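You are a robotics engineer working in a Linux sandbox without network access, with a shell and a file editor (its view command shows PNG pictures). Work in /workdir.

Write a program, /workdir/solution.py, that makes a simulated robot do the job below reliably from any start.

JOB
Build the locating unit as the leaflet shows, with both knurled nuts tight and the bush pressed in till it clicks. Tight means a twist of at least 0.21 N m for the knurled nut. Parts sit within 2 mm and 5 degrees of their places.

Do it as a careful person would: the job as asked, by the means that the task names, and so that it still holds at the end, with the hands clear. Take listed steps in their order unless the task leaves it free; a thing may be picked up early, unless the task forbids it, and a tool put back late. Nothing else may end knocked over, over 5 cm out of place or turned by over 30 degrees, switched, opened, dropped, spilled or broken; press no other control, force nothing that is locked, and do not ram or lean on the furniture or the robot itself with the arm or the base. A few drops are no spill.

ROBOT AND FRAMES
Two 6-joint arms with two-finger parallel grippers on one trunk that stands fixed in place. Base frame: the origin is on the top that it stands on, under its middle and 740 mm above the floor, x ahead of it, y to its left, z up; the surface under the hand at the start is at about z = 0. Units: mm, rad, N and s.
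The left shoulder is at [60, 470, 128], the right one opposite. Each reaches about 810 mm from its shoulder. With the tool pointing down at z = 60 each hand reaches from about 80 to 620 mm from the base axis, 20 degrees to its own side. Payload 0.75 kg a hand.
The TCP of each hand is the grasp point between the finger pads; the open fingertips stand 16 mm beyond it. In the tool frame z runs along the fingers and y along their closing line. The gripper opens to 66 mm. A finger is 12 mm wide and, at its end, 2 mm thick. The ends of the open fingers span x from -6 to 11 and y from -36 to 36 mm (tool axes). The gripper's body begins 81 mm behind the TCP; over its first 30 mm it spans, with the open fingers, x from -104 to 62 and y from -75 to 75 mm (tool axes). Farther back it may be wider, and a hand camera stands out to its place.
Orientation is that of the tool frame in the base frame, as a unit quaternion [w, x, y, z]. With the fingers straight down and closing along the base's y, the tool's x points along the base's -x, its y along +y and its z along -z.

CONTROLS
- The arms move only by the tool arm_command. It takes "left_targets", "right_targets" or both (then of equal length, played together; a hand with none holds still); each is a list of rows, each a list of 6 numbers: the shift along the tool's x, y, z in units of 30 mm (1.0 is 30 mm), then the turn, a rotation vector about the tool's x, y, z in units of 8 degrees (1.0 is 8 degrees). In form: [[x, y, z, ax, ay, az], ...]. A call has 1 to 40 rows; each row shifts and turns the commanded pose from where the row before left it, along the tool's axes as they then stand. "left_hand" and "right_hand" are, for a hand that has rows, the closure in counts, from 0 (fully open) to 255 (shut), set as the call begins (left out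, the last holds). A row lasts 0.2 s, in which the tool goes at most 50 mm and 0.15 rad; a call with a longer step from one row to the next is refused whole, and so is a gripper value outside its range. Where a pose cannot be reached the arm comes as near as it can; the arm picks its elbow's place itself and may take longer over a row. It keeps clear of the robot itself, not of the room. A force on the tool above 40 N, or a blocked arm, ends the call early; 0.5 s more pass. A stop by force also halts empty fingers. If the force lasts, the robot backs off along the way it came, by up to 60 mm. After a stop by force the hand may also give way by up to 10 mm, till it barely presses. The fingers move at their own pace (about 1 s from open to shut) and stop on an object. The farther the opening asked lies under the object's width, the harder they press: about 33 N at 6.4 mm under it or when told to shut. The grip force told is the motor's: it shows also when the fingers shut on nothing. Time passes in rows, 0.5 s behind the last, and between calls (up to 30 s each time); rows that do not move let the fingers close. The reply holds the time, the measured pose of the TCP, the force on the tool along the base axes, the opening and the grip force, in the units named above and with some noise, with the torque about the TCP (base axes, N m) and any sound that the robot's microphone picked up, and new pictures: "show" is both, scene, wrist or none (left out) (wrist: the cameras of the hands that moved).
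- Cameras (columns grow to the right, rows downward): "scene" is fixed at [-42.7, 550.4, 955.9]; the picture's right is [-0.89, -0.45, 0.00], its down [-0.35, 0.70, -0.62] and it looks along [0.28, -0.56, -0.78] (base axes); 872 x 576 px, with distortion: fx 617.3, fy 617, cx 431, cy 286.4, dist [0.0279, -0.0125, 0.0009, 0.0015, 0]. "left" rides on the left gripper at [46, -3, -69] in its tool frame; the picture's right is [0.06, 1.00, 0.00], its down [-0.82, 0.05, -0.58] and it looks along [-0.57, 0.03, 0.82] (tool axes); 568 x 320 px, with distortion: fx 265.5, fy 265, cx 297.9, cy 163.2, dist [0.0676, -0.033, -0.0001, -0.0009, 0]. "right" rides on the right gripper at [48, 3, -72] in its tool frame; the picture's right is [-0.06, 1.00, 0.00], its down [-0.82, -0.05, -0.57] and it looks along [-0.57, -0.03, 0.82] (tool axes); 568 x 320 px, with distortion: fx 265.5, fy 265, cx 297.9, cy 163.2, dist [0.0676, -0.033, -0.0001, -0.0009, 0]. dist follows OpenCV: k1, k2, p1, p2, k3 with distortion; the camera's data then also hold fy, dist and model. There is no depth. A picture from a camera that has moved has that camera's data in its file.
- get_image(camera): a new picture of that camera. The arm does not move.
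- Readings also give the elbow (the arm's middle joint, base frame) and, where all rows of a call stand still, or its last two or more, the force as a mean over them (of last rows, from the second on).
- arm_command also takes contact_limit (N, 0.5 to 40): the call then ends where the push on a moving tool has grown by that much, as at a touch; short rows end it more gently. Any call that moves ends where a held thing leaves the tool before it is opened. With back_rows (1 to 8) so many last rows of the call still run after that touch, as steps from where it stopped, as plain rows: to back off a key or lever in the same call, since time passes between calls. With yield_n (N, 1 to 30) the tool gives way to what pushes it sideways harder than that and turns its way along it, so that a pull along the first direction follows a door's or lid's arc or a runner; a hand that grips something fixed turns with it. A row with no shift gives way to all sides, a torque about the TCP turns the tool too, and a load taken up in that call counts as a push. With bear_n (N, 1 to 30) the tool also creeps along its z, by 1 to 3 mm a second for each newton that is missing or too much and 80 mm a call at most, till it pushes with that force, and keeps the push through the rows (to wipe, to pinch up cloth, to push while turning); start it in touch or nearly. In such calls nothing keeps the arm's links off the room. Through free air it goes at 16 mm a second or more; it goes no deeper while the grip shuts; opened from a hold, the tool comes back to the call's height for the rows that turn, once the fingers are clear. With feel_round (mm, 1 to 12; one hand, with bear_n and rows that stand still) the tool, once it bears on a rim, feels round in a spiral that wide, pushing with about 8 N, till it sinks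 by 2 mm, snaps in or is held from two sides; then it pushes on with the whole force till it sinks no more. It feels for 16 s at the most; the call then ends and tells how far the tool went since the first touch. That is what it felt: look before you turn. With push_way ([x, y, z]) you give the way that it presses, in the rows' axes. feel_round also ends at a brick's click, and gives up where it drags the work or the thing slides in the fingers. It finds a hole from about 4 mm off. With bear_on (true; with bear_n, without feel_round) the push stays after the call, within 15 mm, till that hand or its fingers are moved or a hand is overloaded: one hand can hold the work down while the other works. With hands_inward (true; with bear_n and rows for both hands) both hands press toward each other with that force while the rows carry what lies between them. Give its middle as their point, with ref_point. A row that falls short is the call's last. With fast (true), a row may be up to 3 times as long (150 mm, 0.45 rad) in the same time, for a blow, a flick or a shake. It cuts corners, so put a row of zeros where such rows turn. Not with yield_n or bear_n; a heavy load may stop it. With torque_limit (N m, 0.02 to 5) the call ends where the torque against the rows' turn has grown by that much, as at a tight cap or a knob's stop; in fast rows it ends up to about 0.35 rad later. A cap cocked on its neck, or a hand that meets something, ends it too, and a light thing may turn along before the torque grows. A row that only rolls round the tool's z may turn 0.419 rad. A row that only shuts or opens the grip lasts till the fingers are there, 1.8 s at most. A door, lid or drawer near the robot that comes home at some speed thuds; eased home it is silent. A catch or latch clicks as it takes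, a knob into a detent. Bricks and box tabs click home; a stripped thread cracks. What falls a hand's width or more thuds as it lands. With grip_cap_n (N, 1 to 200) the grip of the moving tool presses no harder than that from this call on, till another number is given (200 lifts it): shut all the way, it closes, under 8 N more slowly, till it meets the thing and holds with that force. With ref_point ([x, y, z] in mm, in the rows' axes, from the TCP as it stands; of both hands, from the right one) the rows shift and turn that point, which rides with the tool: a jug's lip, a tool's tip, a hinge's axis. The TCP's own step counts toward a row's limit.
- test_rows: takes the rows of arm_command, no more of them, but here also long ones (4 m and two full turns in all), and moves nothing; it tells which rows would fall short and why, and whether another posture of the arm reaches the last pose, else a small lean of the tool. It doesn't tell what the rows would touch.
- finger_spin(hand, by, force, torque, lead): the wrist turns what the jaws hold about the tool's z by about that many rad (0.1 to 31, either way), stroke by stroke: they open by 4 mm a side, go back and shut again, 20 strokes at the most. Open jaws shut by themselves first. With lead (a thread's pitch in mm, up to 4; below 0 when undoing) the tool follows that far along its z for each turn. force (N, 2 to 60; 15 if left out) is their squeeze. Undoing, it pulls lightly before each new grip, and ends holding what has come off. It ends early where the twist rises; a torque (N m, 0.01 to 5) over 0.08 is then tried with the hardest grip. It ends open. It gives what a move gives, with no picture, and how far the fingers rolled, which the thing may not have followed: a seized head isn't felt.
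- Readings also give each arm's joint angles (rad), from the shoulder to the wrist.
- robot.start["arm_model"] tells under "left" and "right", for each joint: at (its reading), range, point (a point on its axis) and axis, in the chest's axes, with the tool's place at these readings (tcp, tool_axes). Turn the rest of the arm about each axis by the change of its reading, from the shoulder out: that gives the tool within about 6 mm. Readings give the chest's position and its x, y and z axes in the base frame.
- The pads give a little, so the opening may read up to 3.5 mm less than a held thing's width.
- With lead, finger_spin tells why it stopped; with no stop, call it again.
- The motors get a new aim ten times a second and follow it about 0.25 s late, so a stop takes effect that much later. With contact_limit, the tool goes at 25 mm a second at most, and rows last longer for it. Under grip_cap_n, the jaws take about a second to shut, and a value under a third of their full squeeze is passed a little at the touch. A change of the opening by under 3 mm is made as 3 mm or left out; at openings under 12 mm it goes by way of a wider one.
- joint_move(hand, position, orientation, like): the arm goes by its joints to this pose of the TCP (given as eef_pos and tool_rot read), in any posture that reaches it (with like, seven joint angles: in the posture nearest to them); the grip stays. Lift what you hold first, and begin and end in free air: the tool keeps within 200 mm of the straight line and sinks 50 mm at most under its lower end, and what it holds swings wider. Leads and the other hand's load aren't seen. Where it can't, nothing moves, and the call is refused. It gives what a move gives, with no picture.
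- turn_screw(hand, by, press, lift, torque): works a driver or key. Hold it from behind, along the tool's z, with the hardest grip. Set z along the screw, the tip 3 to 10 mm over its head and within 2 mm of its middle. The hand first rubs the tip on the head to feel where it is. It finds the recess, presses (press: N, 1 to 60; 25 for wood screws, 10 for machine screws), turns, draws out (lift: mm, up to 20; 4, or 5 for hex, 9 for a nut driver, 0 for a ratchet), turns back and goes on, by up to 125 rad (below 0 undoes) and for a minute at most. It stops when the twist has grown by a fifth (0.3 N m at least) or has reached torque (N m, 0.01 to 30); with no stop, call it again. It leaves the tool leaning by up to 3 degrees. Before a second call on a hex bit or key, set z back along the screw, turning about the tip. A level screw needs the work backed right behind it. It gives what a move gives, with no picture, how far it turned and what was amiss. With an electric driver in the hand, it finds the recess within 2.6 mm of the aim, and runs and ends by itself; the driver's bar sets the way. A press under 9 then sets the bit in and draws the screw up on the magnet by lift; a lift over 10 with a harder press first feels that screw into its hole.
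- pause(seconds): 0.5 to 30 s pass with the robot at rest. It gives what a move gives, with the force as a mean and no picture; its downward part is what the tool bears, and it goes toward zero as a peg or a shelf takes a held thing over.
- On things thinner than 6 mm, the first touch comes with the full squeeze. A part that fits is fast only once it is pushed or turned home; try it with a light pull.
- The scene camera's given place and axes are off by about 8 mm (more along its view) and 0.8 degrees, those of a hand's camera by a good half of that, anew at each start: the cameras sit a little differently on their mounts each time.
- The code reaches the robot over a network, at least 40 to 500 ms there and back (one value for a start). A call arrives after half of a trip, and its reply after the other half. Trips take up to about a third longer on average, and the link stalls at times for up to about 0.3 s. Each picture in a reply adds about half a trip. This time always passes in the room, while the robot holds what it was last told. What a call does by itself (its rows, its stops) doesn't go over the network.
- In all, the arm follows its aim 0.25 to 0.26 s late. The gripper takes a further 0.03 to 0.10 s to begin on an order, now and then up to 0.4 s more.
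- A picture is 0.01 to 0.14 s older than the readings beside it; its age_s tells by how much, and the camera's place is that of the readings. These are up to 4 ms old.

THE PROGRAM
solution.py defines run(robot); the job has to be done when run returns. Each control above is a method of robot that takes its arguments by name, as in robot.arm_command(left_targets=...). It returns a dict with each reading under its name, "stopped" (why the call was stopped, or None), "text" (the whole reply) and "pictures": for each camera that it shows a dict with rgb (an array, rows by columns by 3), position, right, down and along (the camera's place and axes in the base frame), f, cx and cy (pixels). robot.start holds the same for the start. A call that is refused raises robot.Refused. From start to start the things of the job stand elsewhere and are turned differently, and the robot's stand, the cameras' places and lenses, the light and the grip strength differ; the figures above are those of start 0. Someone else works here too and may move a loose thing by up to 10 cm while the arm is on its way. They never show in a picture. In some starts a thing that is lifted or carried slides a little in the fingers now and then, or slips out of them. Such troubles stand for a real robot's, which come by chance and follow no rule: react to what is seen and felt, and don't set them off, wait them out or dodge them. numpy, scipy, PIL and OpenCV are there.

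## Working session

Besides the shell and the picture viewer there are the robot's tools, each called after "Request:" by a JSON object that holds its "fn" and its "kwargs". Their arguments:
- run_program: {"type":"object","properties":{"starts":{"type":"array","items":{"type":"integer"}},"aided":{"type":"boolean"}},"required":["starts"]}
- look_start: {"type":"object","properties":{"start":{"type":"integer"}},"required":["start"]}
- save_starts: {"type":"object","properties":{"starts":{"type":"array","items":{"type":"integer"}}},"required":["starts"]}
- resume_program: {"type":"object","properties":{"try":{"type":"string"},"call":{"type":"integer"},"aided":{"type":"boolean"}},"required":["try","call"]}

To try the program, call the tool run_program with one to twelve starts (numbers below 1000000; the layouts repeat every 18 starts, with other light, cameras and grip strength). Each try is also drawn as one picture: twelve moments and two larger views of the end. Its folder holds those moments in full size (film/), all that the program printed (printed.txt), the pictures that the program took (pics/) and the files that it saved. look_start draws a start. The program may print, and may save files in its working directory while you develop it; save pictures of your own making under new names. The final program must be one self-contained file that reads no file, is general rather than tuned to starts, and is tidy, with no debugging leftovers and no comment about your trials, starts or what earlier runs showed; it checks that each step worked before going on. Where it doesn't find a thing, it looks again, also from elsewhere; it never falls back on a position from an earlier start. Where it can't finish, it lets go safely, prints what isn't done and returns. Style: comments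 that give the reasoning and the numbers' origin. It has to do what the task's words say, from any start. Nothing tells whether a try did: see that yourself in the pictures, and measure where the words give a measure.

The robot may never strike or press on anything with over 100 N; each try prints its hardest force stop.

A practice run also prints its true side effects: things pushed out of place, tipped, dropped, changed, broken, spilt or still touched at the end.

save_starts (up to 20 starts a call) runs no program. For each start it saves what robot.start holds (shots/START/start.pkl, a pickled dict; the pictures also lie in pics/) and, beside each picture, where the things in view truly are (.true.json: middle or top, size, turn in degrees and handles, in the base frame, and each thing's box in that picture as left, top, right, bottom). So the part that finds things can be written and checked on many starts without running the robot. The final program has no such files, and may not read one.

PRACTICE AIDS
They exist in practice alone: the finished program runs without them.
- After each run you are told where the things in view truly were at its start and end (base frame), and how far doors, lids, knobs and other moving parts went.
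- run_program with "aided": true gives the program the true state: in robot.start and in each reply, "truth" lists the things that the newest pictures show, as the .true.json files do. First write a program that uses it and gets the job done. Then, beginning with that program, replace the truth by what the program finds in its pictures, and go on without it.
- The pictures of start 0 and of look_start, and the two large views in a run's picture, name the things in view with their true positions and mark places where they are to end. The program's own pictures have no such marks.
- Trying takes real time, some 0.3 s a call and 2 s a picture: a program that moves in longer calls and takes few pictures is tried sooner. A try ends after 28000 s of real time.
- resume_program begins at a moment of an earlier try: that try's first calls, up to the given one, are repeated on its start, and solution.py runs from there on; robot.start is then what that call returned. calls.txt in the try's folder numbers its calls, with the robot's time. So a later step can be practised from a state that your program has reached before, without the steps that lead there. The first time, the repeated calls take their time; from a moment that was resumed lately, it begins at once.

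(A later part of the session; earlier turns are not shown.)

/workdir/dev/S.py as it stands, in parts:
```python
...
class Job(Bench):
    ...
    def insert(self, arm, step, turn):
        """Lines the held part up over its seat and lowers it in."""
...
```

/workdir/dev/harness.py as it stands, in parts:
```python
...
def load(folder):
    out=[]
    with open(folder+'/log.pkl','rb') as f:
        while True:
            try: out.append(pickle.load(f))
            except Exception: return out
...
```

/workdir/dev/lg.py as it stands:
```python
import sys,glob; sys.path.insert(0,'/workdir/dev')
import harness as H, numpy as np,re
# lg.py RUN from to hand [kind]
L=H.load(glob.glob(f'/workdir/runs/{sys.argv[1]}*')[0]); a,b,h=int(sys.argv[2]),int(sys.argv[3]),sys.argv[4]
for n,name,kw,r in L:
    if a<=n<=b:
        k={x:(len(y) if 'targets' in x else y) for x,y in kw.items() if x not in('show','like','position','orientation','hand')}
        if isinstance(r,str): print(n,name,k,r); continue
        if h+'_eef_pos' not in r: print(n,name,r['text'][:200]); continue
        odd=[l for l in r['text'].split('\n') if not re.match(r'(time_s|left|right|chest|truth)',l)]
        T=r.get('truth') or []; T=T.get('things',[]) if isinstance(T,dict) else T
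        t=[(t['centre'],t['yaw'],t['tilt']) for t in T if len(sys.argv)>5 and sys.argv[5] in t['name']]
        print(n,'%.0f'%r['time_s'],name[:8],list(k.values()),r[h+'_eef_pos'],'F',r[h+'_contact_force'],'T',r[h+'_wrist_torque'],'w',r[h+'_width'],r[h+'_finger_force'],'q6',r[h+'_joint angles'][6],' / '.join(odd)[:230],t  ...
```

View /workdir/tmp/a.png

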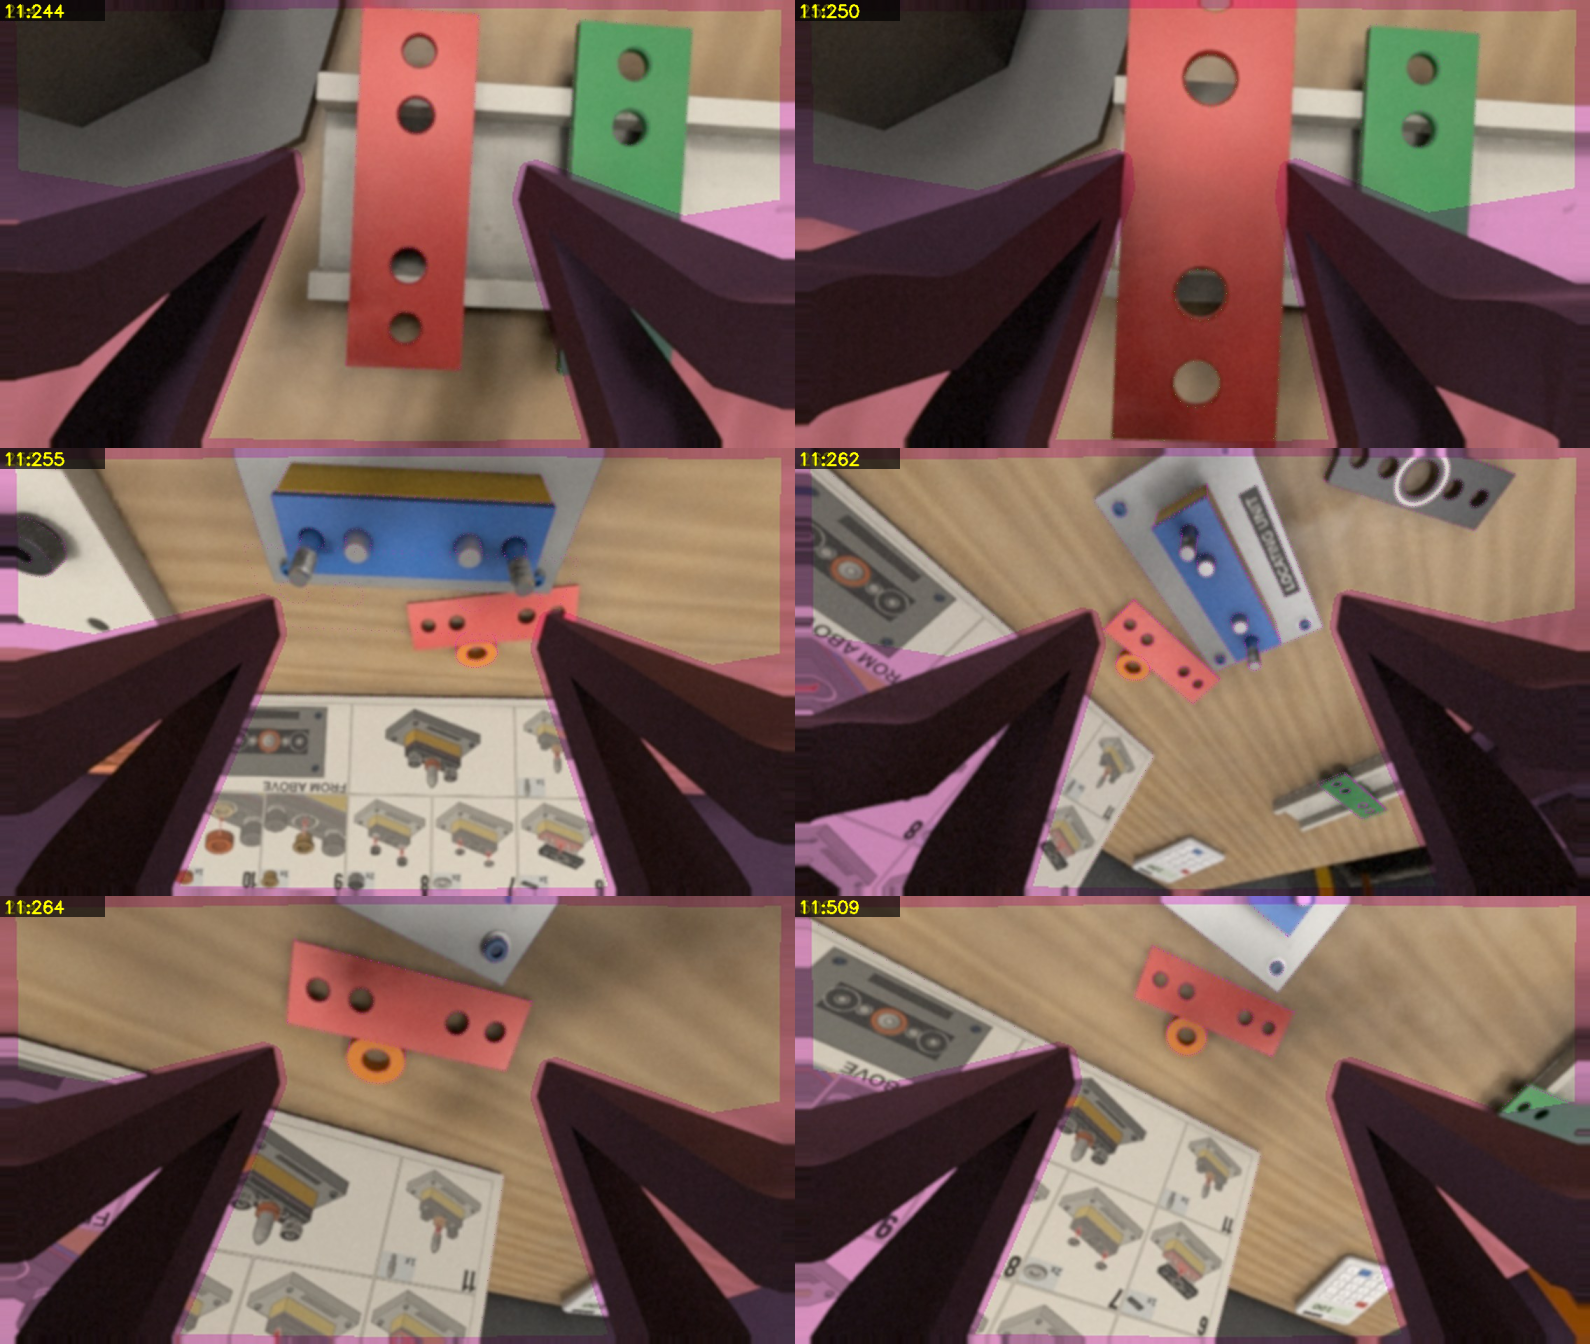

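```bash
cd /workdir; export OMP_NUM_THREADS=1 OPENBLAS_NUM_THREADS=1; export PYTHONPATH=$PYTHONPATH:/workdir/dev; cat > tmp/slips.py <<'E'
import sys,glob; sys.path.insert(0,'/workdir/dev')
import harness as H, numpy as np, S
for d in sorted(glob.glob('/workdir/runs/%s_start*'%sys.argv[1])):
    L=H.load(d); grasp={}; ng=0
    for n,name,kw,r in L:
        if not isinstance(r,dict) or 'left_eef_pos' not in r: continue
        for h in ('left','right'):
            if kw.get(h+'_hand')==255 and len(kw[h+'_targets'])==1: grasp[h]=(n,r['time_s'],np.array(r[h+'_eef_pos']),r[h+'_width']); ng+=1
            elif kw.get(h+'_hand') is not None: grasp.pop(h,None)
            if h+'_targets' in kw and 'left the tool' in (r['stopped'] or '') and h in grasp:
                g=grasp[h]; print(d[-12:],n,'grasp no',ng,'w',g[3],'dt %.1f'%(r['time_s']-g[1]),'moved',(r[h+'_eef_pos']-g[2]).round(),r['stopped'][:18],'of',len(kw[h+'_targets']))
E
python tmp/slips.py '01[1246]'; grep -B12 -A8 "does not go in" runs/016_start11/verbose.txt | cut -c1-200 | tail -42;  grep -B6 -A14 "\[153 " runs/016_start17/verbose.txt | cut -c1-200
```

```text
s/012_start0 211 grasp no 3 w 29.3 dt 5.2 moved [-2.  2.  3.] stopped in row 16  of 16
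s/012_start0 245 grasp no 8 w 28.9 dt 3.0 moved [ 15. -15.   1.] stopped in row 9 ( of 16
s/014_start6 66 grasp no 2 w 10.8 dt 4.1 moved [ 1.  1. 25.] stopped in row 10  of 10
s/014_start8 125 grasp no 5 w 38.7 dt 5.8 moved [-1.  1. 44.] stopped in row 5 ( of 5
s/014_start8 339 grasp no 14 w 28.2 dt 3.5 moved [-1.  1. 20.] stopped in row 8 ( of 10
s/016_start1 109 grasp no 3 w 39.5 dt 9.7 moved [106. -44.  68.] stopped in row 14  of 28
/016_start10 213 grasp no 9 w 28.5 dt 7.7 moved [13.  3. 59.] stopped in row 5 ( of 30
/016_start11 251 grasp no 6 w 38.9 dt 14.6 moved [  75. -347.  132.] stopped in row 35  of 39
/016_start17 342 grasp no 14 w 33.0 dt 5.4 moved [ 1. -1. 46.] stopped in row 5 ( of 5
[90 375s]     held part unseen q 0.00 0.00 c 0.00 seen 0.00
[90 375s]     end: part at [-1.76  0.6   3.54  0.01  0.01 -0.  ]
[92 382s]     over the seat, off by [-0.97  0.81  0.61] mm [ 0.18  0.02 -0.  ] deg
[93 385s]     over the seat, off by [-1.35  0.07 -0.81] mm [-0.02  0.06  0.2 ] deg
[94 389s]     over the seat, off by [-0.15  0.32  1.56] mm [ 0.04  0.09 -0.15] deg
[95 391s]     lowered to 19.0, lag 2.49, off [-0.84  0.19] [1.9, 4.4, 5.3]
[96 393s]     lowered to 9.0, lag 2.12, off [-0.68  0.3 ] [1.8, 3.5, 5.2]
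[97 394s]     lowered to 2.5, lag 4.78, off [-1.84  0.23] [4.8, 8.1, 10.5]
[98 397s]     wiggled, lag 5.18
[99 400s]     wiggled, lag 5.15
[100 402s]     held part unseen q 0.00 0.00 c 0.00 seen 0.00
[100 402s]     end: part at [-0.73  0.56  3.9   0.01  0.01  0.  ]
[101 405s] dowel: it does not go in
[103 412s]     SLID [ 2.59 -0.36 -1.78 -0.02 -0.14  0.  ] rims 0.38 -> 0.73
[107 421s]   dowel: left arm, lean -10, cost 1.0, shift 0.0 
[110 437s] dowel: it is not where it was
[118 482s]     found dowel [412.  -7.  -0.] up 0.0 aslant False q 0.78 r 0.81 c 0.75 seen 1.00 d 231
[119 489s]   dowel: right arm, lean 10, cost 2.3, shift 0.0 
[129 520s]     over the seat, off by [-0.08  1.13 -2.5 ] mm [0.15 0.52 0.05] deg
[130 523s]     over the seat, off by [-0.28  0.91 -4.24] mm [ 0.12 -0.11  0.28] deg
[131 527s]     over the seat, off by [ 2.04  0.57 10.19] mm [-0.15 -0.72 -0.  ] deg
[141 420s]     lowered to 64.5, lag -1.47, off [-0.62  0.03] [4.1, -7.2, 5.3]
[142 421s]     end: part at [-0.68 -0.08  3.79 -0.    0.   -0.  ]
[144 424s]     seated at [ 0.75 -0.07  0.24] [ 0.7  0.9 -0.6]
[144 424s]    TRUTH red shim ([340.0, 50.0, 61.0], -90.0, 0, [59.0, 62.0]) seat [340.9  50.5  58.8]
[144 424s] == checkpoint retainer
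[144 424s]   retainer: left arm, lean 0, cost 0.4, shift 0.0 
[153 444s]    !! arm_command stopped in row 3 (left hand): the force on the tool passed its limit at 40 N (the readings are from after the stop); the commanded pose is now the measured one stopped in 
[153 444s] retainer: the left arm was stopped: stopped in row 3 (left hand): the force on the tool passed its limit at 40 N (the readings are from after the stop); the commanded pose is now the measur
[160 458s]   retainer: left arm, lean 0, cost 0.1, shift 0.0 
[170 481s]     over the seat, off by [ 0.62  1.31 -1.72] mm [-0.16  0.09 -0.13] deg
[171 484s]     over the seat, off by [ 1.61  0.27 -1.92] mm [ 0.09 -0.13  0.03] deg
[172 488s]     over the seat, off by [ 0.06 -0.48  0.22] mm [-0.16  0.18  0.17] deg
[173 490s]     lowered to 85.0, lag 2.79, off [0.54 0.22] [2.0, -2.4, 3.3]
[174 491s]     lowered to 75.0, lag 2.97, off [0.55 0.51] [1.1, -3.1, 2.6]
[175 493s]     lowered to 65.0, lag 2.16, off [0.05 0.29] [0.5, -0.9, 0.0]
[176 494s]     lowered to 60.5, lag 2.67, off [-0.08  0.11] [2.7, -3.1, 2.0]
[177 495s]     end: part at [ 0.2   0.21  0.44 -0.   -0.   -0.  ]
[179 499s]     seated at [-0.47 -0.21 -0.31] [ 0.3 -0.2 -0.1]
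[179 499s]    TRUTH retainer ([340.0, 50.0, 69.0], -90.0, 0, [62.0, 76.0]) seat [340.9  50.5  61.8]
[179 499s] == checkpoint washer
[179 499s]   washer: right arm, lean -25, cost 3.7, shift 0.0 
[191 538s]     over the seat, off by [-0.85 -0.4   1.11] mm [ 0.28 -0.02  0.18] deg
```

```bash
cd /workdir; export OMP_NUM_THREADS=1 OPENBLAS_NUM_THREADS=1; export PYTHONPATH=$PYTHONPATH:/workdir/dev; sed -n '/checkpoint dowel/,/checkpoint riser/p' runs/016_start11/verbose.txt | cut -c1-150 | head -24;  sed -n '/^\[129 /,/checkpoint riser/p' runs/016_start11/verbose.txt | cut -c1-150; python dev/lg.py 016_start11 59 70 right "dowel" | cut -c1-250;  python dev/lg.py 016_start17 145 156 left "retainer" | cut -c1-250
```

```text
[56 284s] == checkpoint dowel
[56 284s]   dowel: right arm, lean -15, cost 1.5, shift 0.0 
[66 316s]     over the seat, off by [ 1.23  0.9  -1.25] mm [ 0.17 -0.05  0.16] deg
[67 320s]     over the seat, off by [0.67 0.13 0.91] mm [-0.03 -0.29 -0.22] deg
[68 322s]     lowered to 19.0, lag -2.59, off [-0.51  0.18] [3.3, 6.2, 3.7]
[69 324s]     lowered to 9.0, lag -0.09, off [-0.9   0.03] [2.0, 3.1, 5.2]
[70 325s]     lowered to 2.5, lag 4.52, off [-2.6   0.08] [7.1, 11.9, 14.9]
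[71 328s]     wiggled, lag 4.61
[72 331s]     wiggled, lag 4.82
[73 333s]     held part unseen q 0.00 0.50 c 0.00 seen 0.00
[73 333s]     end: part at [-1.22  0.23  3.74  0.01  0.01  0.  ]
[75 339s]     over the seat, off by [-0.04 -0.3  -1.29] mm [0.02 0.03 0.01] deg
[76 341s]     lowered to 19.0, lag 0.50, off [-0.55  0.02] [1.9, 1.4, 5.9]
[77 343s]     lowered to 9.0, lag 0.59, off [-0.68  0.07] [1.0, 2.4, 6.0]
[78 345s]     lowered to 2.5, lag 4.48, off [-2.31  0.42] [8.3, 12.2, 14.5]
[79 348s]     wiggled, lag 4.82
[80 351s]     wiggled, lag 4.77
[81 352s]     held part unseen q 0.00 0.00 c 0.00 seen 0.00
[81 352s]     end: part at [-2.01  0.34  3.23  0.01  0.01 -0.  ]
[83 359s]     over the seat, off by [-0.72  0.41  0.34] mm [ 0.05 -0.05 -0.11] deg
[84 362s]     over the seat, off by [-0.22  0.04 -0.68] mm [-0.24  0.02  0.04] deg
[85 365s]     lowered to 19.0, lag -0.01, off [-1.55  0.37] [3.3, 5.6, 4.9]
[86 366s]     lowered to 9.0, lag 1.20, off [-1.74  0.33] [1.7, 3.1, 5.3]
[87 368s]     lowered to 2.5, lag 4.56, off [-2.34  0.45] [3.7, 7.4, 12.3]
[129 520s]     over the seat, off by [-0.08  1.13 -2.5 ] mm [0.15 0.52 0.05] deg
[130 523s]     over the seat, off by [-0.28  0.91 -4.24] mm [ 0.12 -0.11  0.28] deg
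[131 527s]     over the seat, off by [ 2.04  0.57 10.19] mm [-0.15 -0.72 -0.  ] deg
[132 530s]     over the seat, off by [ 0.2  -0.65 -3.34] mm [-0.03  0.35 -0.12] deg
[133 532s]     lowered to 19.0, lag -5.05, off [0.15 0.28] [3.1, 6.5, 4.5]
[134 534s]     lowered to 9.0, lag -2.56, off [0.16 0.58] [2.6, 3.8, 5.3]
[135 536s]     lowered to 2.5, lag 1.54, off [1.53 0.13] [8.3, 15.6, 15.0]
[136 537s]     end: part at [ 1.52 -0.05  0.13  0.   -0.    0.  ]
[138 541s]     seated at [-0.22  0.09  0.77] [ 0.  -0.1 -0. ]
[138 541s]    TRUTH dowel ([290.0, 76.0, 37.0], 146.0, 0, [4.0, 69.0]) seat [291.3  71.5   3.9]
[138 541s] == checkpoint dowel
[138 541s]   dowel: right arm, lean -50, cost 7.2, shift 0.0 
[148 575s]     over the seat, off by [-1.11 -1.71 -0.11] mm [0.03 0.26 0.08] deg
[149 578s]     over the seat, off by [-1.14 -1.69 -0.48] mm [0.02 0.07 0.48] deg
[150 581s]     over the seat, off by [-2.05 -0.85  4.04] mm [-0.17  0.22 -0.08] deg
[151 585s]     over the seat, off by [-2.64 -0.12  4.42] mm [ 0.31  0.48 -0.36] deg
[152 588s]     over the seat, off by [ 2.44 -1.41 -4.87] mm [-0.01 -0.52  0.41] deg
[153 590s]     lowered to 19.0, lag 2.97, off [-0.77 -0.73] [-2.9, -4.0, 9.1]
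[154 592s]     lowered to 10.5, lag 2.80, off [-1.77 -1.09] [-2.9, -1.9, 8.8]
[155 593s]     end: part at [-1.71 -0.76  8.92  0.01 -0.    0.01]
[157 597s]     seated at [-0.52 -0.4   0.1 ] [-0.3  0.5  0. ]
[157 597s]    TRUTH dowel ([290.0, 24.0, 37.0], 136.0, 0, [4.0, 69.0]) seat [290.9  19.5   3.8]
[157 597s] == checkpoint riser
59 297 arm_comm [14] [389.6, -178.9, 79.6] F [2.5, 1.1, 4.5] T [-0.23, 0.17, 0.05] w 28.1 0.1 q6 -0.349  [([392.0, -183.0, 38.0], 87.0, 0), ([388.0, -243.0, 38.0], 87.0, 0)]
60 298 arm_comm [4] [389.6, -178.6, 70.2] F [1.9, 1.6, 4.9] T [-0.22, 0.11, 0.04] w 28.1 0.0 q6 -0.349  [([392.0, -183.0, 38.0], 87.0, 0), ([388.0, -243.0, 38.0], 87.0, 0)]
61 300 arm_comm [1, 255] [389.2, -179.0, 68.4] F [4.0, 2.5, 7.5] T [-0.2, 0.19, 0.03] w 10.6 33.3 q6 -0.349  [([392.0, -183.0, 37.0], 87.0, 0), ([388.0, -243.0, 38.0], 87.0, 0)]
62 301 arm_comm [1] [389.1, -179.0, 68.4] F [4.1, 3.3, 8.7] T [-0.11, 0.14, 0.02] w 10.6 33.1 q6 -0.349  [([392.0, -183.0, 37.0], 87.0, 0), ([388.0, -243.0, 38.0], 87.0, 0)]
63 303 arm_comm [10] [388.0, -179.6, 93.7] F [2.4, 1.0, -8.2] T [0.12, -0.3, -0.01] w 10.6 33.3 q6 -0.354  [([391.0, -183.0, 62.0], 87.0, 0), ([388.0, -243.0, 38.0], 87.0, 0)]
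64 305 arm_comm [5] [388.5, -178.6, 113.6] F [0.1, -0.1, -8.2] T [0.28, -0.19, -0.02] w 10.6 32.8 q6 -0.356  [([391.0, -182.0, 83.0], 87.0, 0), ([388.0, -243.0, 38.0], 87.0, 0)]
65 313 arm_comm [32] [288.4, 69.7, 130.7] F [10.8, 21.1, 3.0] T [-0.3, 0.06, 0.06] w 10.6 33.5 q6 2.438  [([290.0, 74.0, 92.0], -54.0, 1), ([388.0, -243.0, 38.0], 87.0, 0)]
66 316 arm_comm [11] [290.2, 70.4, 96.3] F [2.8, 2.8, 4.5] T [-0.26, 0.09, 0.08] w 10.6 33.3 q6 2.417  [([291.0, 74.0, 57.0], -53.0, 0), ([388.0, -243.0, 38.0], 87.0, 0)]
67 320 arm_comm [11] [289.4, 71.0, 98.1] F [0.7, 2.4, 4.6] T [-0.33, 0.07, 0.1] w 10.6 33.3 q6 2.426  [([290.0, 75.0, 59.0], -54.0, 0), ([388.0, -243.0, 38.0], 87.0, 0)]
68 322 arm_comm [5] [289.6, 72.0, 84.7] F [3.3, 6.2, 3.7] T [-0.22, -0.04, -0.01] w 10.6 32.7 q6 2.416  [([290.0, 76.0, 46.0], -53.0, 0), ([388.0, -243.0, 38.0], 87.0, 0)]
69 324 arm_comm [5] [289.6, 72.4, 77.2] F [2.0, 3.1, 5.2] T [-0.34, 0.04, 0.1] w 10.6 33.3 q6 2.409  [([290.0, 76.0, 38.0], -53.0, 0), ([388.0, -243.0, 38.0], 87.0, 0)]
70 325 arm_comm [4] [289.8, 73.6, 75.4] F [7.1, 11.9, 14.9] T [-0.4, 0.08, 0.08] w 10.6 32.9 q6 2.405  [([290.0, 77.0, 37.0], -53.0, 2), ([388.0, -243.0, 38.0], 87.0, 0)]
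145 428 arm_comm [10, 40] [467.7, 86.7, 110.3] F [-19.4, 17.6, -4.6] T [0.24, 0.06, -0.05] w 55.7 0.0 q6 -0.099  [([468.0, 87.0, 7.0], -52.0, 0)]
146 431 arm_comm [12] [468.5, 87.2, 59.4] F [4.5, -5.0, 5.3] T [0.14, 0.3, 0.0] w 55.7 0.1 q6 -0.103  [([468.0, 87.0, 7.0], -52.0, 0)]
147 435 arm_comm [14] [469.1, 86.4, 29.8] F [3.7, -3.3, 4.6] T [0.13, 0.28, 0.02] w 55.7 0.0 q6 -0.105  [([468.0, 87.0, 7.0], -52.0, 0)]
148 436 arm_comm [4] [468.6, 86.9, 18.9] F [2.2, -2.6, 4.0] T [0.07, 0.13, 0.04] w 55.7 0.0 q6 -0.105  [([468.0, 87.0, 7.0], -52.0, 0)]
149 438 arm_comm [1, 255] [468.4, 86.8, 18.7] F [-8.9, 8.7, 3.1] T [-0.42, -0.28, -0.02] w 39.8 33.0 q6 -0.105  [([468.0, 87.0, 7.0], -52.0, 0)]
150 439 arm_comm [1] [468.4, 86.8, 18.7] F [-9.2, 7.7, 4.5] T [-0.44, -0.25, 0.0] w 39.8 33.0 q6 -0.105  [([468.0, 87.0, 7.0], -52.0, 0)]
151 441 arm_comm [10] [467.1, 90.6, 31.7] F [-1.6, 0.6, -13.8] T [-0.16, -0.26, 0.02] w 39.8 32.8 q6 -0.105  [([467.0, 91.0, 20.0], -51.0, 1)]
152 443 arm_comm [5] [467.2, 90.5, 52.8] F [-0.4, 1.0, -12.4] T [-0.18, -0.25, -0.04] w 39.8 32.5 q6 -0.105  [([467.0, 91.0, 41.0], -51.0, 1)]
153 444 arm_comm [10] [449.3, 95.1, 53.0] F [-15.1, 15.0, -6.0] T [0.16, 0.25, -0.01] w 39.8 32.3 q6 -0.134 stops so far: 1, the hardest at 40 N / stopped in row 3 (left hand): the force on the tool passed its limit at 40 N (the readings are from aft
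154 447 arm_comm [9] [450.0, 94.8, 79.1] F [-4.0, 2.9, -12.3] T [-0.29, -0.22, 0.02] w 39.8 33.0 q6 -0.131 stops so far: 1, the hardest at 40 N [([450.0, 95.0, 67.0], -54.0, 4)]
155 447 joint_mo [] [449.3, 95.6, 71.9] F [4.0, -3.8, 1.4] T [0.12, 0.2, 0.0] w 39.8 33.0 q6 -0.131 stops so far: 1, the hardest at 40 N [([448.0, 97.0, 60.0], -54.0, 5)]
156 450 arm_comm [12] [458.3, 233.4, 40.8] F [17.7, -11.6, -7.2] T [0.13, 0.31, 0.05] w 39.8 33.1 q6 -0.358 stops so far: 1, the hardest at 40 N [([458.0, 234.0, 29.0], -54.0, 1)]
```

```bash
cd /workdir; cat src/d_world.py
```

```text
# ---------------------------------------------------------------------------------------------- the estimate

class Thing:
    """Something with an uncertain pose relative to its parent (None for the robot's base frame)."""

    def __init__(self, kind=None):
        self.kind, self.shape = kind, SHAPES.get(kind, Shape())
        self.parent, self.local, self.slots = None, np.eye(4), None
        self.credit = 1    # how often it was seen, less how often it was plainly not there

    @property
    def pose(self):
        return self.local if self.parent is None else self.parent.pose @ self.local

    def twists(self):
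        """How an error in each of its six values moves it, as twists in the base frame."""
        return adjoint(self.pose)

    def correct(self, step):
        self.local = moved(self.local, step)


class Joints(Thing):
    """An arm's end. Its six values are the joints' offsets from their readings, which stay nearly constant."""

    def __init__(self, hand):
        super().__init__()
        self.hand, self.reading, self.offsets = hand, np.zeros(6), np.zeros(6)

    @property
    def pose(self):
        return forward(self.hand, self.reading + self.offsets)

    def twists(self):
        axes, points, _ = links(self.hand, self.reading + self.offsets)
        return np.c_[np.cross(points, axes), axes].T

    def correct(self, step):
        self.offsets = self.offsets + step


def spread(across, up, tilt, turn):
    """Standard deviations of a pose: sideways and along its z in mm, tilt and turn in degrees."""
    return np.array([across, across, up, tilt * DEG, tilt * DEG, turn * DEG])


class World:
    """One Kalman filter over the arms, the cameras and all things that have been found."""

    # What no number of edges makes up for: a model's small errors and the lens's.
    FIT_FLOOR = np.diag(spread(0.12, 0.2, 0.12, 0.08) ** 2)

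    def __init__(self):
        self.things, self.covariance = [], np.zeros((0, 0))
        self.wood, self.bare = {}, np.zeros(GRID.shape[:2], bool)

    def put(self, thing, local, deviations, parent=None):
        """Enters a thing, or forgets what was known of it."""
        if thing.slots is None:
            thing.slots = slice(len(self.covariance), len(self.covariance) + 6)
            self.covariance = np.pad(self.covariance, (0, 6))
        if thing not in self.things:
            self.things.append(thing)
        thing.local, thing.parent = local, parent
        self.fade(thing, 0, deviations)
        return thing

    def fade(self, thing, keep, deviations, about=np.eye(4)):
        """Keeps a share of a thing's error and adds new uncertainty, with turns about a point of the thing."""
        self.covariance[thing.slots] *= keep
        self.covariance[:, thing.slots] *= keep
        self.covariance[thing.slots, thing.slots] += adjoint(about) * np.square(deviations) @ adjoint(about).T

    def drop(self, thing):
        if thing in self.things:
            self.things.remove(thing)

    def all(self, kind):
        return [thing for thing in self.things if thing.kind == kind]

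    def loose(self, kinds):
        return [thing for thing in self.things if thing.kind in kinds and thing.parent is None]

    def solids(self, frame=np.eye(4), without=()):
        into = inverse(frame)
        placed = [(into @ thing.pose, thing.shape.solids) for thing in self.things if thing not in without]
        return Solids([(where @ middle, half, is_round) for where, solids in placed + [(into, STAND)]
                       for middle, half, is_round in solids])

    def relative(self, camera, thing):
        """A thing's pose in a camera, how it depends on the filter's values, and its covariance."""
        jacobian = np.zeros((6, len(self.covariance)))
        for link, sign in ((thing, 1), (camera, -1)):
            while link is not None:
                jacobian[:, link.slots] += sign * link.twists()
                link = link.parent
        jacobian = adjoint(inverse(thing.pose)) @ jacobian
        return inverse(camera.pose) @ thing.pose, jacobian, jacobian @ self.covariance @ jacobian.T + self.FIT_FLOOR

    def absorb(self, thing, match):
        """The filter's update, repeated because the first corrections of the joints are large."""
        soften = np.linalg.inv(np.eye(6) + match.information @ self.FIT_FLOOR)
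        information, pull = soften @ match.information, soften @ match.pull
        total = np.zeros(len(self.covariance))
        for _ in range(3):
            expected, jacobian, _ = self.relative(match.view.camera, thing)
            shared = self.covariance @ jacobian.T
            gain = shared @ np.linalg.inv(np.eye(6) + information @ jacobian @ shared)
            step = gain @ (pull - information @ (between(match.pose, expected) - jacobian @ total)) - total
            total += step
            for each in self.things:
                each.correct(step[each.slots])
        self.covariance = self.covariance - gain @ information @ shared.T
        self.covariance = (self.covariance + self.covariance.T) / 2

    def view(self, picture, camera):
        """Prepares a picture. Colours are judged against the wood in each camera's first, wide picture."""
        view = View(picture, camera)
        if camera not in self.wood:
            tints = view.tints[view.valid > 0]
            wooden = (tints[:, 0] > 0.1) & (tints[:, 0] < 0.5) & (tints[:, 1] < -0.18) & (tints[:, 1] > -0.7) & (tints[:, 2] > 4.2)
            self.wood[camera] = np.median(tints[wooden if wooden.any() else ~wooden], axis=0)
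        view.wood = self.wood[camera]
        return view

    def match(self, view, thing, shape=None):
        """Fits a thing near where it is expected, as widely as that is uncertain. Nothing is changed yet."""
        shape = shape or thing.shape
        expected, _, covariance = self.relative(view.camera, thing)
        others = self.solids(view.camera.pose, without=[thing])
        pixel = max(expected[2, 3], 50) / view.focal[0]
        deviations = np.sqrt(np.diag(covariance))
        radius = min(3 * deviations[:2].max(), 120)
        swing = 2.5 * deviations[5] if shape.period else 0
        starts = [expected]
        if radius + swing * shape.radius > 6 * pixel and expected[2, 3] > 50:
            # Turn and height are stepped so that the outline shifts by some five pixels from one to the next.
            span = shape.radius / pixel / 5
            turns = np.linspace(-swing, swing, 2 * min(round(swing * span), 5) + 1) if swing * span > 0.5 else [0]
            rise = 2.5 * deviations[2]
            count = min(round(rise / np.linalg.norm(expected[:3, 3]) * span), 6)
            tried = [expected @ pose((0, 0, up), rot_z(turn)) for turn in turns
                     for up in (np.linspace(-rise, rise, 2 * count + 1) if count else [0])]
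            starts += [start for _, start in best_shifts(view, shape, tried, expected[:3, :2].T, radius)[:6]]
        blur = radius + 3 * (deviations[2] + deviations[3:5].max() * shape.radius)
        matches = [Match(view, shape, start, expected, covariance, others, np.clip(blur / pixel, 3, 8)) for start in starts]
        return max(matches, key=lambda match: match.merit)

    def track(self, view, thing, shape=None, quality=0.5):
        """Updates a thing from a view if it is there."""
        match = self.match(view, thing, shape)
        found = match.convincing and match.quality > quality
        if found:
            self.absorb(thing, match)
        return found

    def track_held(self, view, part, pinch):
        """Updates a part that is pinched at a point along its y. It may have slid on the pads or swung between them."""
        steady = self.match(view, part)
        expected, _, covariance = self.relative(view.camera, part)
        covariance = covariance + adjoint(pinch) * SLIDE ** 2 @ adjoint(pinch).T
        swung = [expected @ pinch @ pose(rotation=rot_y(swing * DEG)) @ inverse(pinch) for swing in range(-20, 21, 4)]
        starts = swung[3:8] + [start for _, start in best_shifts(view, part.shape, swung, expected[:3, [0, 2]].T, 8)[:4]]
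        others = self.solids(view.camera.pose, without=[part])
        slid = max((Match(view, part.shape, start, expected, covariance, others, 8) for start in starts), key=lambda match: match.merit)
        # One camera tells little about depth and tilt, so a slide counts only if it shifts the outline clearly.
        rims = part.shape.fixed_edges[:, :3]
        shift = np.linalg.norm(view.project(apply(slid.pose, rims)) - view.project(apply(steady.pose, rims)), axis=1).mean()
        if slid.seen > 0.15 and slid.quality > 0.5 and slid.rims > max(steady.rims + 0.3, 0.7) and shift > 3:
            print(f'    SLID {between(expected @ pinch, slid.pose @ pinch).round(2)} rims {steady.rims:.2f} -> {slid.rims:.2f}')  # dbg
            self.fade(part, 1, SLIDE, pinch)
            self.absorb(part, slid)
        elif steady.seen > 0.15 and steady.quality > 0.5:
            self.absorb(part, steady)
        else:  # dbg
            print(f'    held part unseen q {steady.quality:.2f} {slid.quality:.2f} c {steady.colour:.2f} seen {steady.seen:.2f}')  # dbg

    def review(self, view):
        """Checks the loose parts in a view, and drops what was a false find or has been taken away."""
        for part in self.loose(PARTS):
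            if np.linalg.norm(part.pose[:3, 3] - view.camera.pose[:3, 3]) < sight(part.kind):
                match = self.match(view, part)
                if match.seen > 0.3 and match.convincing and match.quality > 0.58:
                    self.absorb(part, match)
                    part.credit = min(part.credit + 1, 3)
                elif match.seen > 0.5:
                    part.credit -= 1
                    print(f'    missed {part.kind} {part.pose[:3, 3].round()} q {match.quality:.2f} seen {match.seen:.2f} credit {part.credit}')  # dbg
                    if not part.credit:
                        self.drop(part)

    def note_bare_top(self, view):
        """Marks where the wood shows: there is clutter on the top that has no model."""
        points = apply(inverse(view.camera.pose), GRID)
        self.bare |= view.shows(points) & (points[..., 2] < 500) & (sample(view.like('wood'), view.project(points)) > 0.5)

    def shown(self, view, farthest):
        """The cells of the top on which a part would show whole, and near enough."""
        points = apply(inverse(view.camera.pose), CELLS + (0, 0, BASE_TOP + 1))
        in_sight = cv2.erode((view.shows(points) & (np.linalg.norm(points, axis=2) < farthest)).astype(np.uint8), np.ones((5, 5)))
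        return (in_sight > 0) & ~self.solids(view.camera.pose).hide(points.reshape(-1, 3), np.zeros(3)).reshape(in_sight.shape)

    def postures(self, kind, places, astray):
        """For each place, how a thing can rest there, as (shape, height): as it is kept, or in any way if it is astray."""
        floors = [(0.0, None)] * len(places)
        for thing in self.things:
            if thing.shape.deck and kind in PARTS:
                under = thing.shape.body.distance(apply(inverse(thing.pose), np.c_[places, 0 * places[:, 0] + thing.pose[2, 3] + 1.5])) < 0
                top = round(thing.pose[2, 3] + thing.shape.deck)
                floors = [(top, thing.kind) if covers and top > floor[0] else floor for covers, floor in zip(under, floors)]
        every = [([KEPT[kind, below]] if (kind, below) in KEPT else [])
                 + [(shape, height) for shape in [SHAPES[kind]] + TOPPLED.get(kind, [])] for height, below in floors]
        home = 'board' if kind in ON_BOARD else None
        return every if astray else [postures[:below == home] for postures, (_, below) in zip(every, floors)]

    def search(self, view, kind, astray):
        """Looks for one more thing of a kind. Gives the best find, as enter takes it, or None."""
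        into, others = inverse(view.camera.pose), self.solids(view.camera.pose)
        rounds = Solids([(into @ thing.pose @ solid[0], *solid[1:]) for thing in self.things for solid in thing.shape.solids if solid[2]])
        places = LEAFLET_SEEDS if kind == 'leaflet' else self._seeds(view, kind)
        proposals = {}
        for place, postures in zip(places, self.postures(kind, places, astray)):
            for rank, (shape, height) in enumerate(postures):
                # Turning in steps that shift its far end by 8 mm keeps an outline within the blur of the coarse search.
                turns = np.arange(0, shape.period, 8 / shape.radius) if shape.period else [0]
                if kind == 'leaflet':
                    turns = np.arange(-0.5, 0.5, 0.05)
                starts = [into @ pose((*place, height), rot_z(turn)) for turn in turns]
                for score, start in best_shifts(view, shape, starts, into[:3, :2].T, 0.4 * shape.radius + 15 if is_large(kind) else 22)[:2]:
                    proposals.setdefault(shape, []).append((score, start, height, rank))
        finds = []
        for shape, entries in proposals.items():
            entries = (entry for entry in sorted(entries, key=lambda entry: -entry[0]) if self._stands_free(shape, entry[1], others, rounds))
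            for _, start, height, rank in itertools.islice(entries, 12):
                # A plate that was dropped may lie aslant on something.
                for doubt, deviations in enumerate([RESTING, ASLANT] if astray and shape.deck else [RESTING]):
                    covariance = self._covariance_at(view.camera, view.camera.pose @ start) + np.diag(deviations ** 2)
                    match = Match(view, shape, start, start, covariance, others, 6 + 2 * doubt)
                    if (self._is_find(kind, match) and self._stands_free(shape, match.pose, others, rounds)
                            and (shape, height) in self.postures(kind, (view.camera.pose @ match.pose)[None, :2, 3], astray)[0]):
                        finds.append((match.merit - 0.04 * min(rank, 2) - 0.12 * doubt, match, height, deviations))
        return max(finds, key=lambda find: find[0])[1:] if finds else None

    @staticmethod
    def _is_find(kind, match):
        """The leaflet is too big for one picture, but a corner with two clean edges tells enough."""
        seen, quality = {'leaflet': (0.18, 0.85), 'board': (0.4, 0.8), 'base': (0.4, 0.72)}.get(kind, (0.4, 0.65))
        rims = 0.62 if kind == 'dowel' else 0.5    # any two lines side by side pass for its flanks
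        return match.convincing and match.colour > 0.4 and match.seen > seen and match.quality > quality and match.rims > rims

    @staticmethod
    def _stands_free(shape, where, others, rounds):
        """It may not lie within something known, nor line up with a known round thing, whose edges could pass for its own."""
        edges = apply(where, shape.edges(inverse(where)[:3, 3])[::3, :3])
        return (len(edges) > 0 and others.distance(apply(where, shape.skin)).min() > -2
                and rounds.hide(3 * edges, np.zeros(3), margin=1.5).mean() < 0.4)

    def _seeds(self, view, kind):
        """Small things are sought all over the top; for the large ones only the best patches of their colour are tried."""
        shape, spacing = SHAPES[kind], 5 if is_large(kind) else 30
        places, middle = GRID[::spacing // 5, ::spacing // 5], shape.skin.mean(0)
        points = apply(inverse(view.camera.pose), places + (0, 0, middle[2] + 8))
        in_sight = view.shows(points) & (np.linalg.norm(points, axis=2) < sight(kind))
        if not is_large(kind):
            return places[cv2.dilate(in_sight.astype(np.uint8), np.ones((3, 3))) * (points[..., 2] > 40) > 0][:, :2]
        like, size = sample(view.like(shape.colour), view.project(points)) * in_sight, shape.radius / 3 / spacing
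        patch = cv2.GaussianBlur(like, (0, 0), size) - 0.7 * cv2.GaussianBlur(like, (0, 0), 2.5 * size)
        peaks = (patch == cv2.dilate(patch, np.ones((int(2 * size) | 1,) * 2))) & (patch > 0.08)
        return places[peaks][np.argsort(-patch[peaks])[:8], :2] - (middle[0], 0)

    def _covariance_at(self, camera, where):
        """How uncertain a known pose is as a camera sees it."""
        probe = Thing()
        probe.local, probe.slots = where, slice(0, 6)
        _, jacobian, _ = self.relative(camera, probe)
        jacobian[:, probe.slots] -= np.eye(6)
        return jacobian @ self.covariance @ jacobian.T

    def enter(self, kind, match, height, deviations):
        """Enters a thing that was found, and the rails under a shim."""
        thing, where = Thing(kind), match.view.camera.pose @ match.pose
        level = pose((*where[:2, 3], height), rot_z(heading(where[:3, 0])))
        thing.shape = match.shape
        self.put(thing, level if deviations is RESTING else where, deviations * (3, 3, 1, 1, 1, 2))
        self.absorb(thing, match)
        if 'shim' in kind and height == RAIL_TOP and deviations is RESTING:
            self.put(Thing('rails'), raised(thing.pose, -RAIL_TOP), np.zeros(6))
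        return thing


def is_large(kind):
    return SHAPES[kind].radius > 50


def sight(kind):
    """Up to what distance a thing shows well enough: the smallest then span some ten pixels."""
    return 900 if kind in LANDMARKS else 330 if kind in ON_BOARD else 450


LANDMARKS = ('base', 'leaflet', 'board')
ON_BOARD = ('nut', 'bush', 'washer', 'dowel')
PARTS = ('riser', 'green shim', 'blue shim', 'red shim', 'retainer', 'ring', *ON_BOARD, 'pin')
# The top in steps of 5 mm, and in cells of 20 mm.
GRID = np.stack(np.meshgrid(np.arange(-90, 760, 5.0), np.arange(-640, 641, 5.0), 0.0, indexing='ij'), -1)[:, :, 0]
CELLS = GRID[::4, ::4]
LEAFLET_SEEDS = np.array([(x, y) for x in range(400, 800, 120) for y in range(-420, 421, 120)], float)
# How far a part may get out of place in the fingers; the pads allow no more than a slide and a swing.
SLIDE = np.array([3, 0.5, 3, 0.7 * DEG, 7 * DEG, 0.7 * DEG])
# A thing that rests somewhere is level and at a known height; its place and turn are free.
RESTING, ASLANT = spread(10, 0.3, 0.2, 10), spread(10, 8, 7, 10)
```

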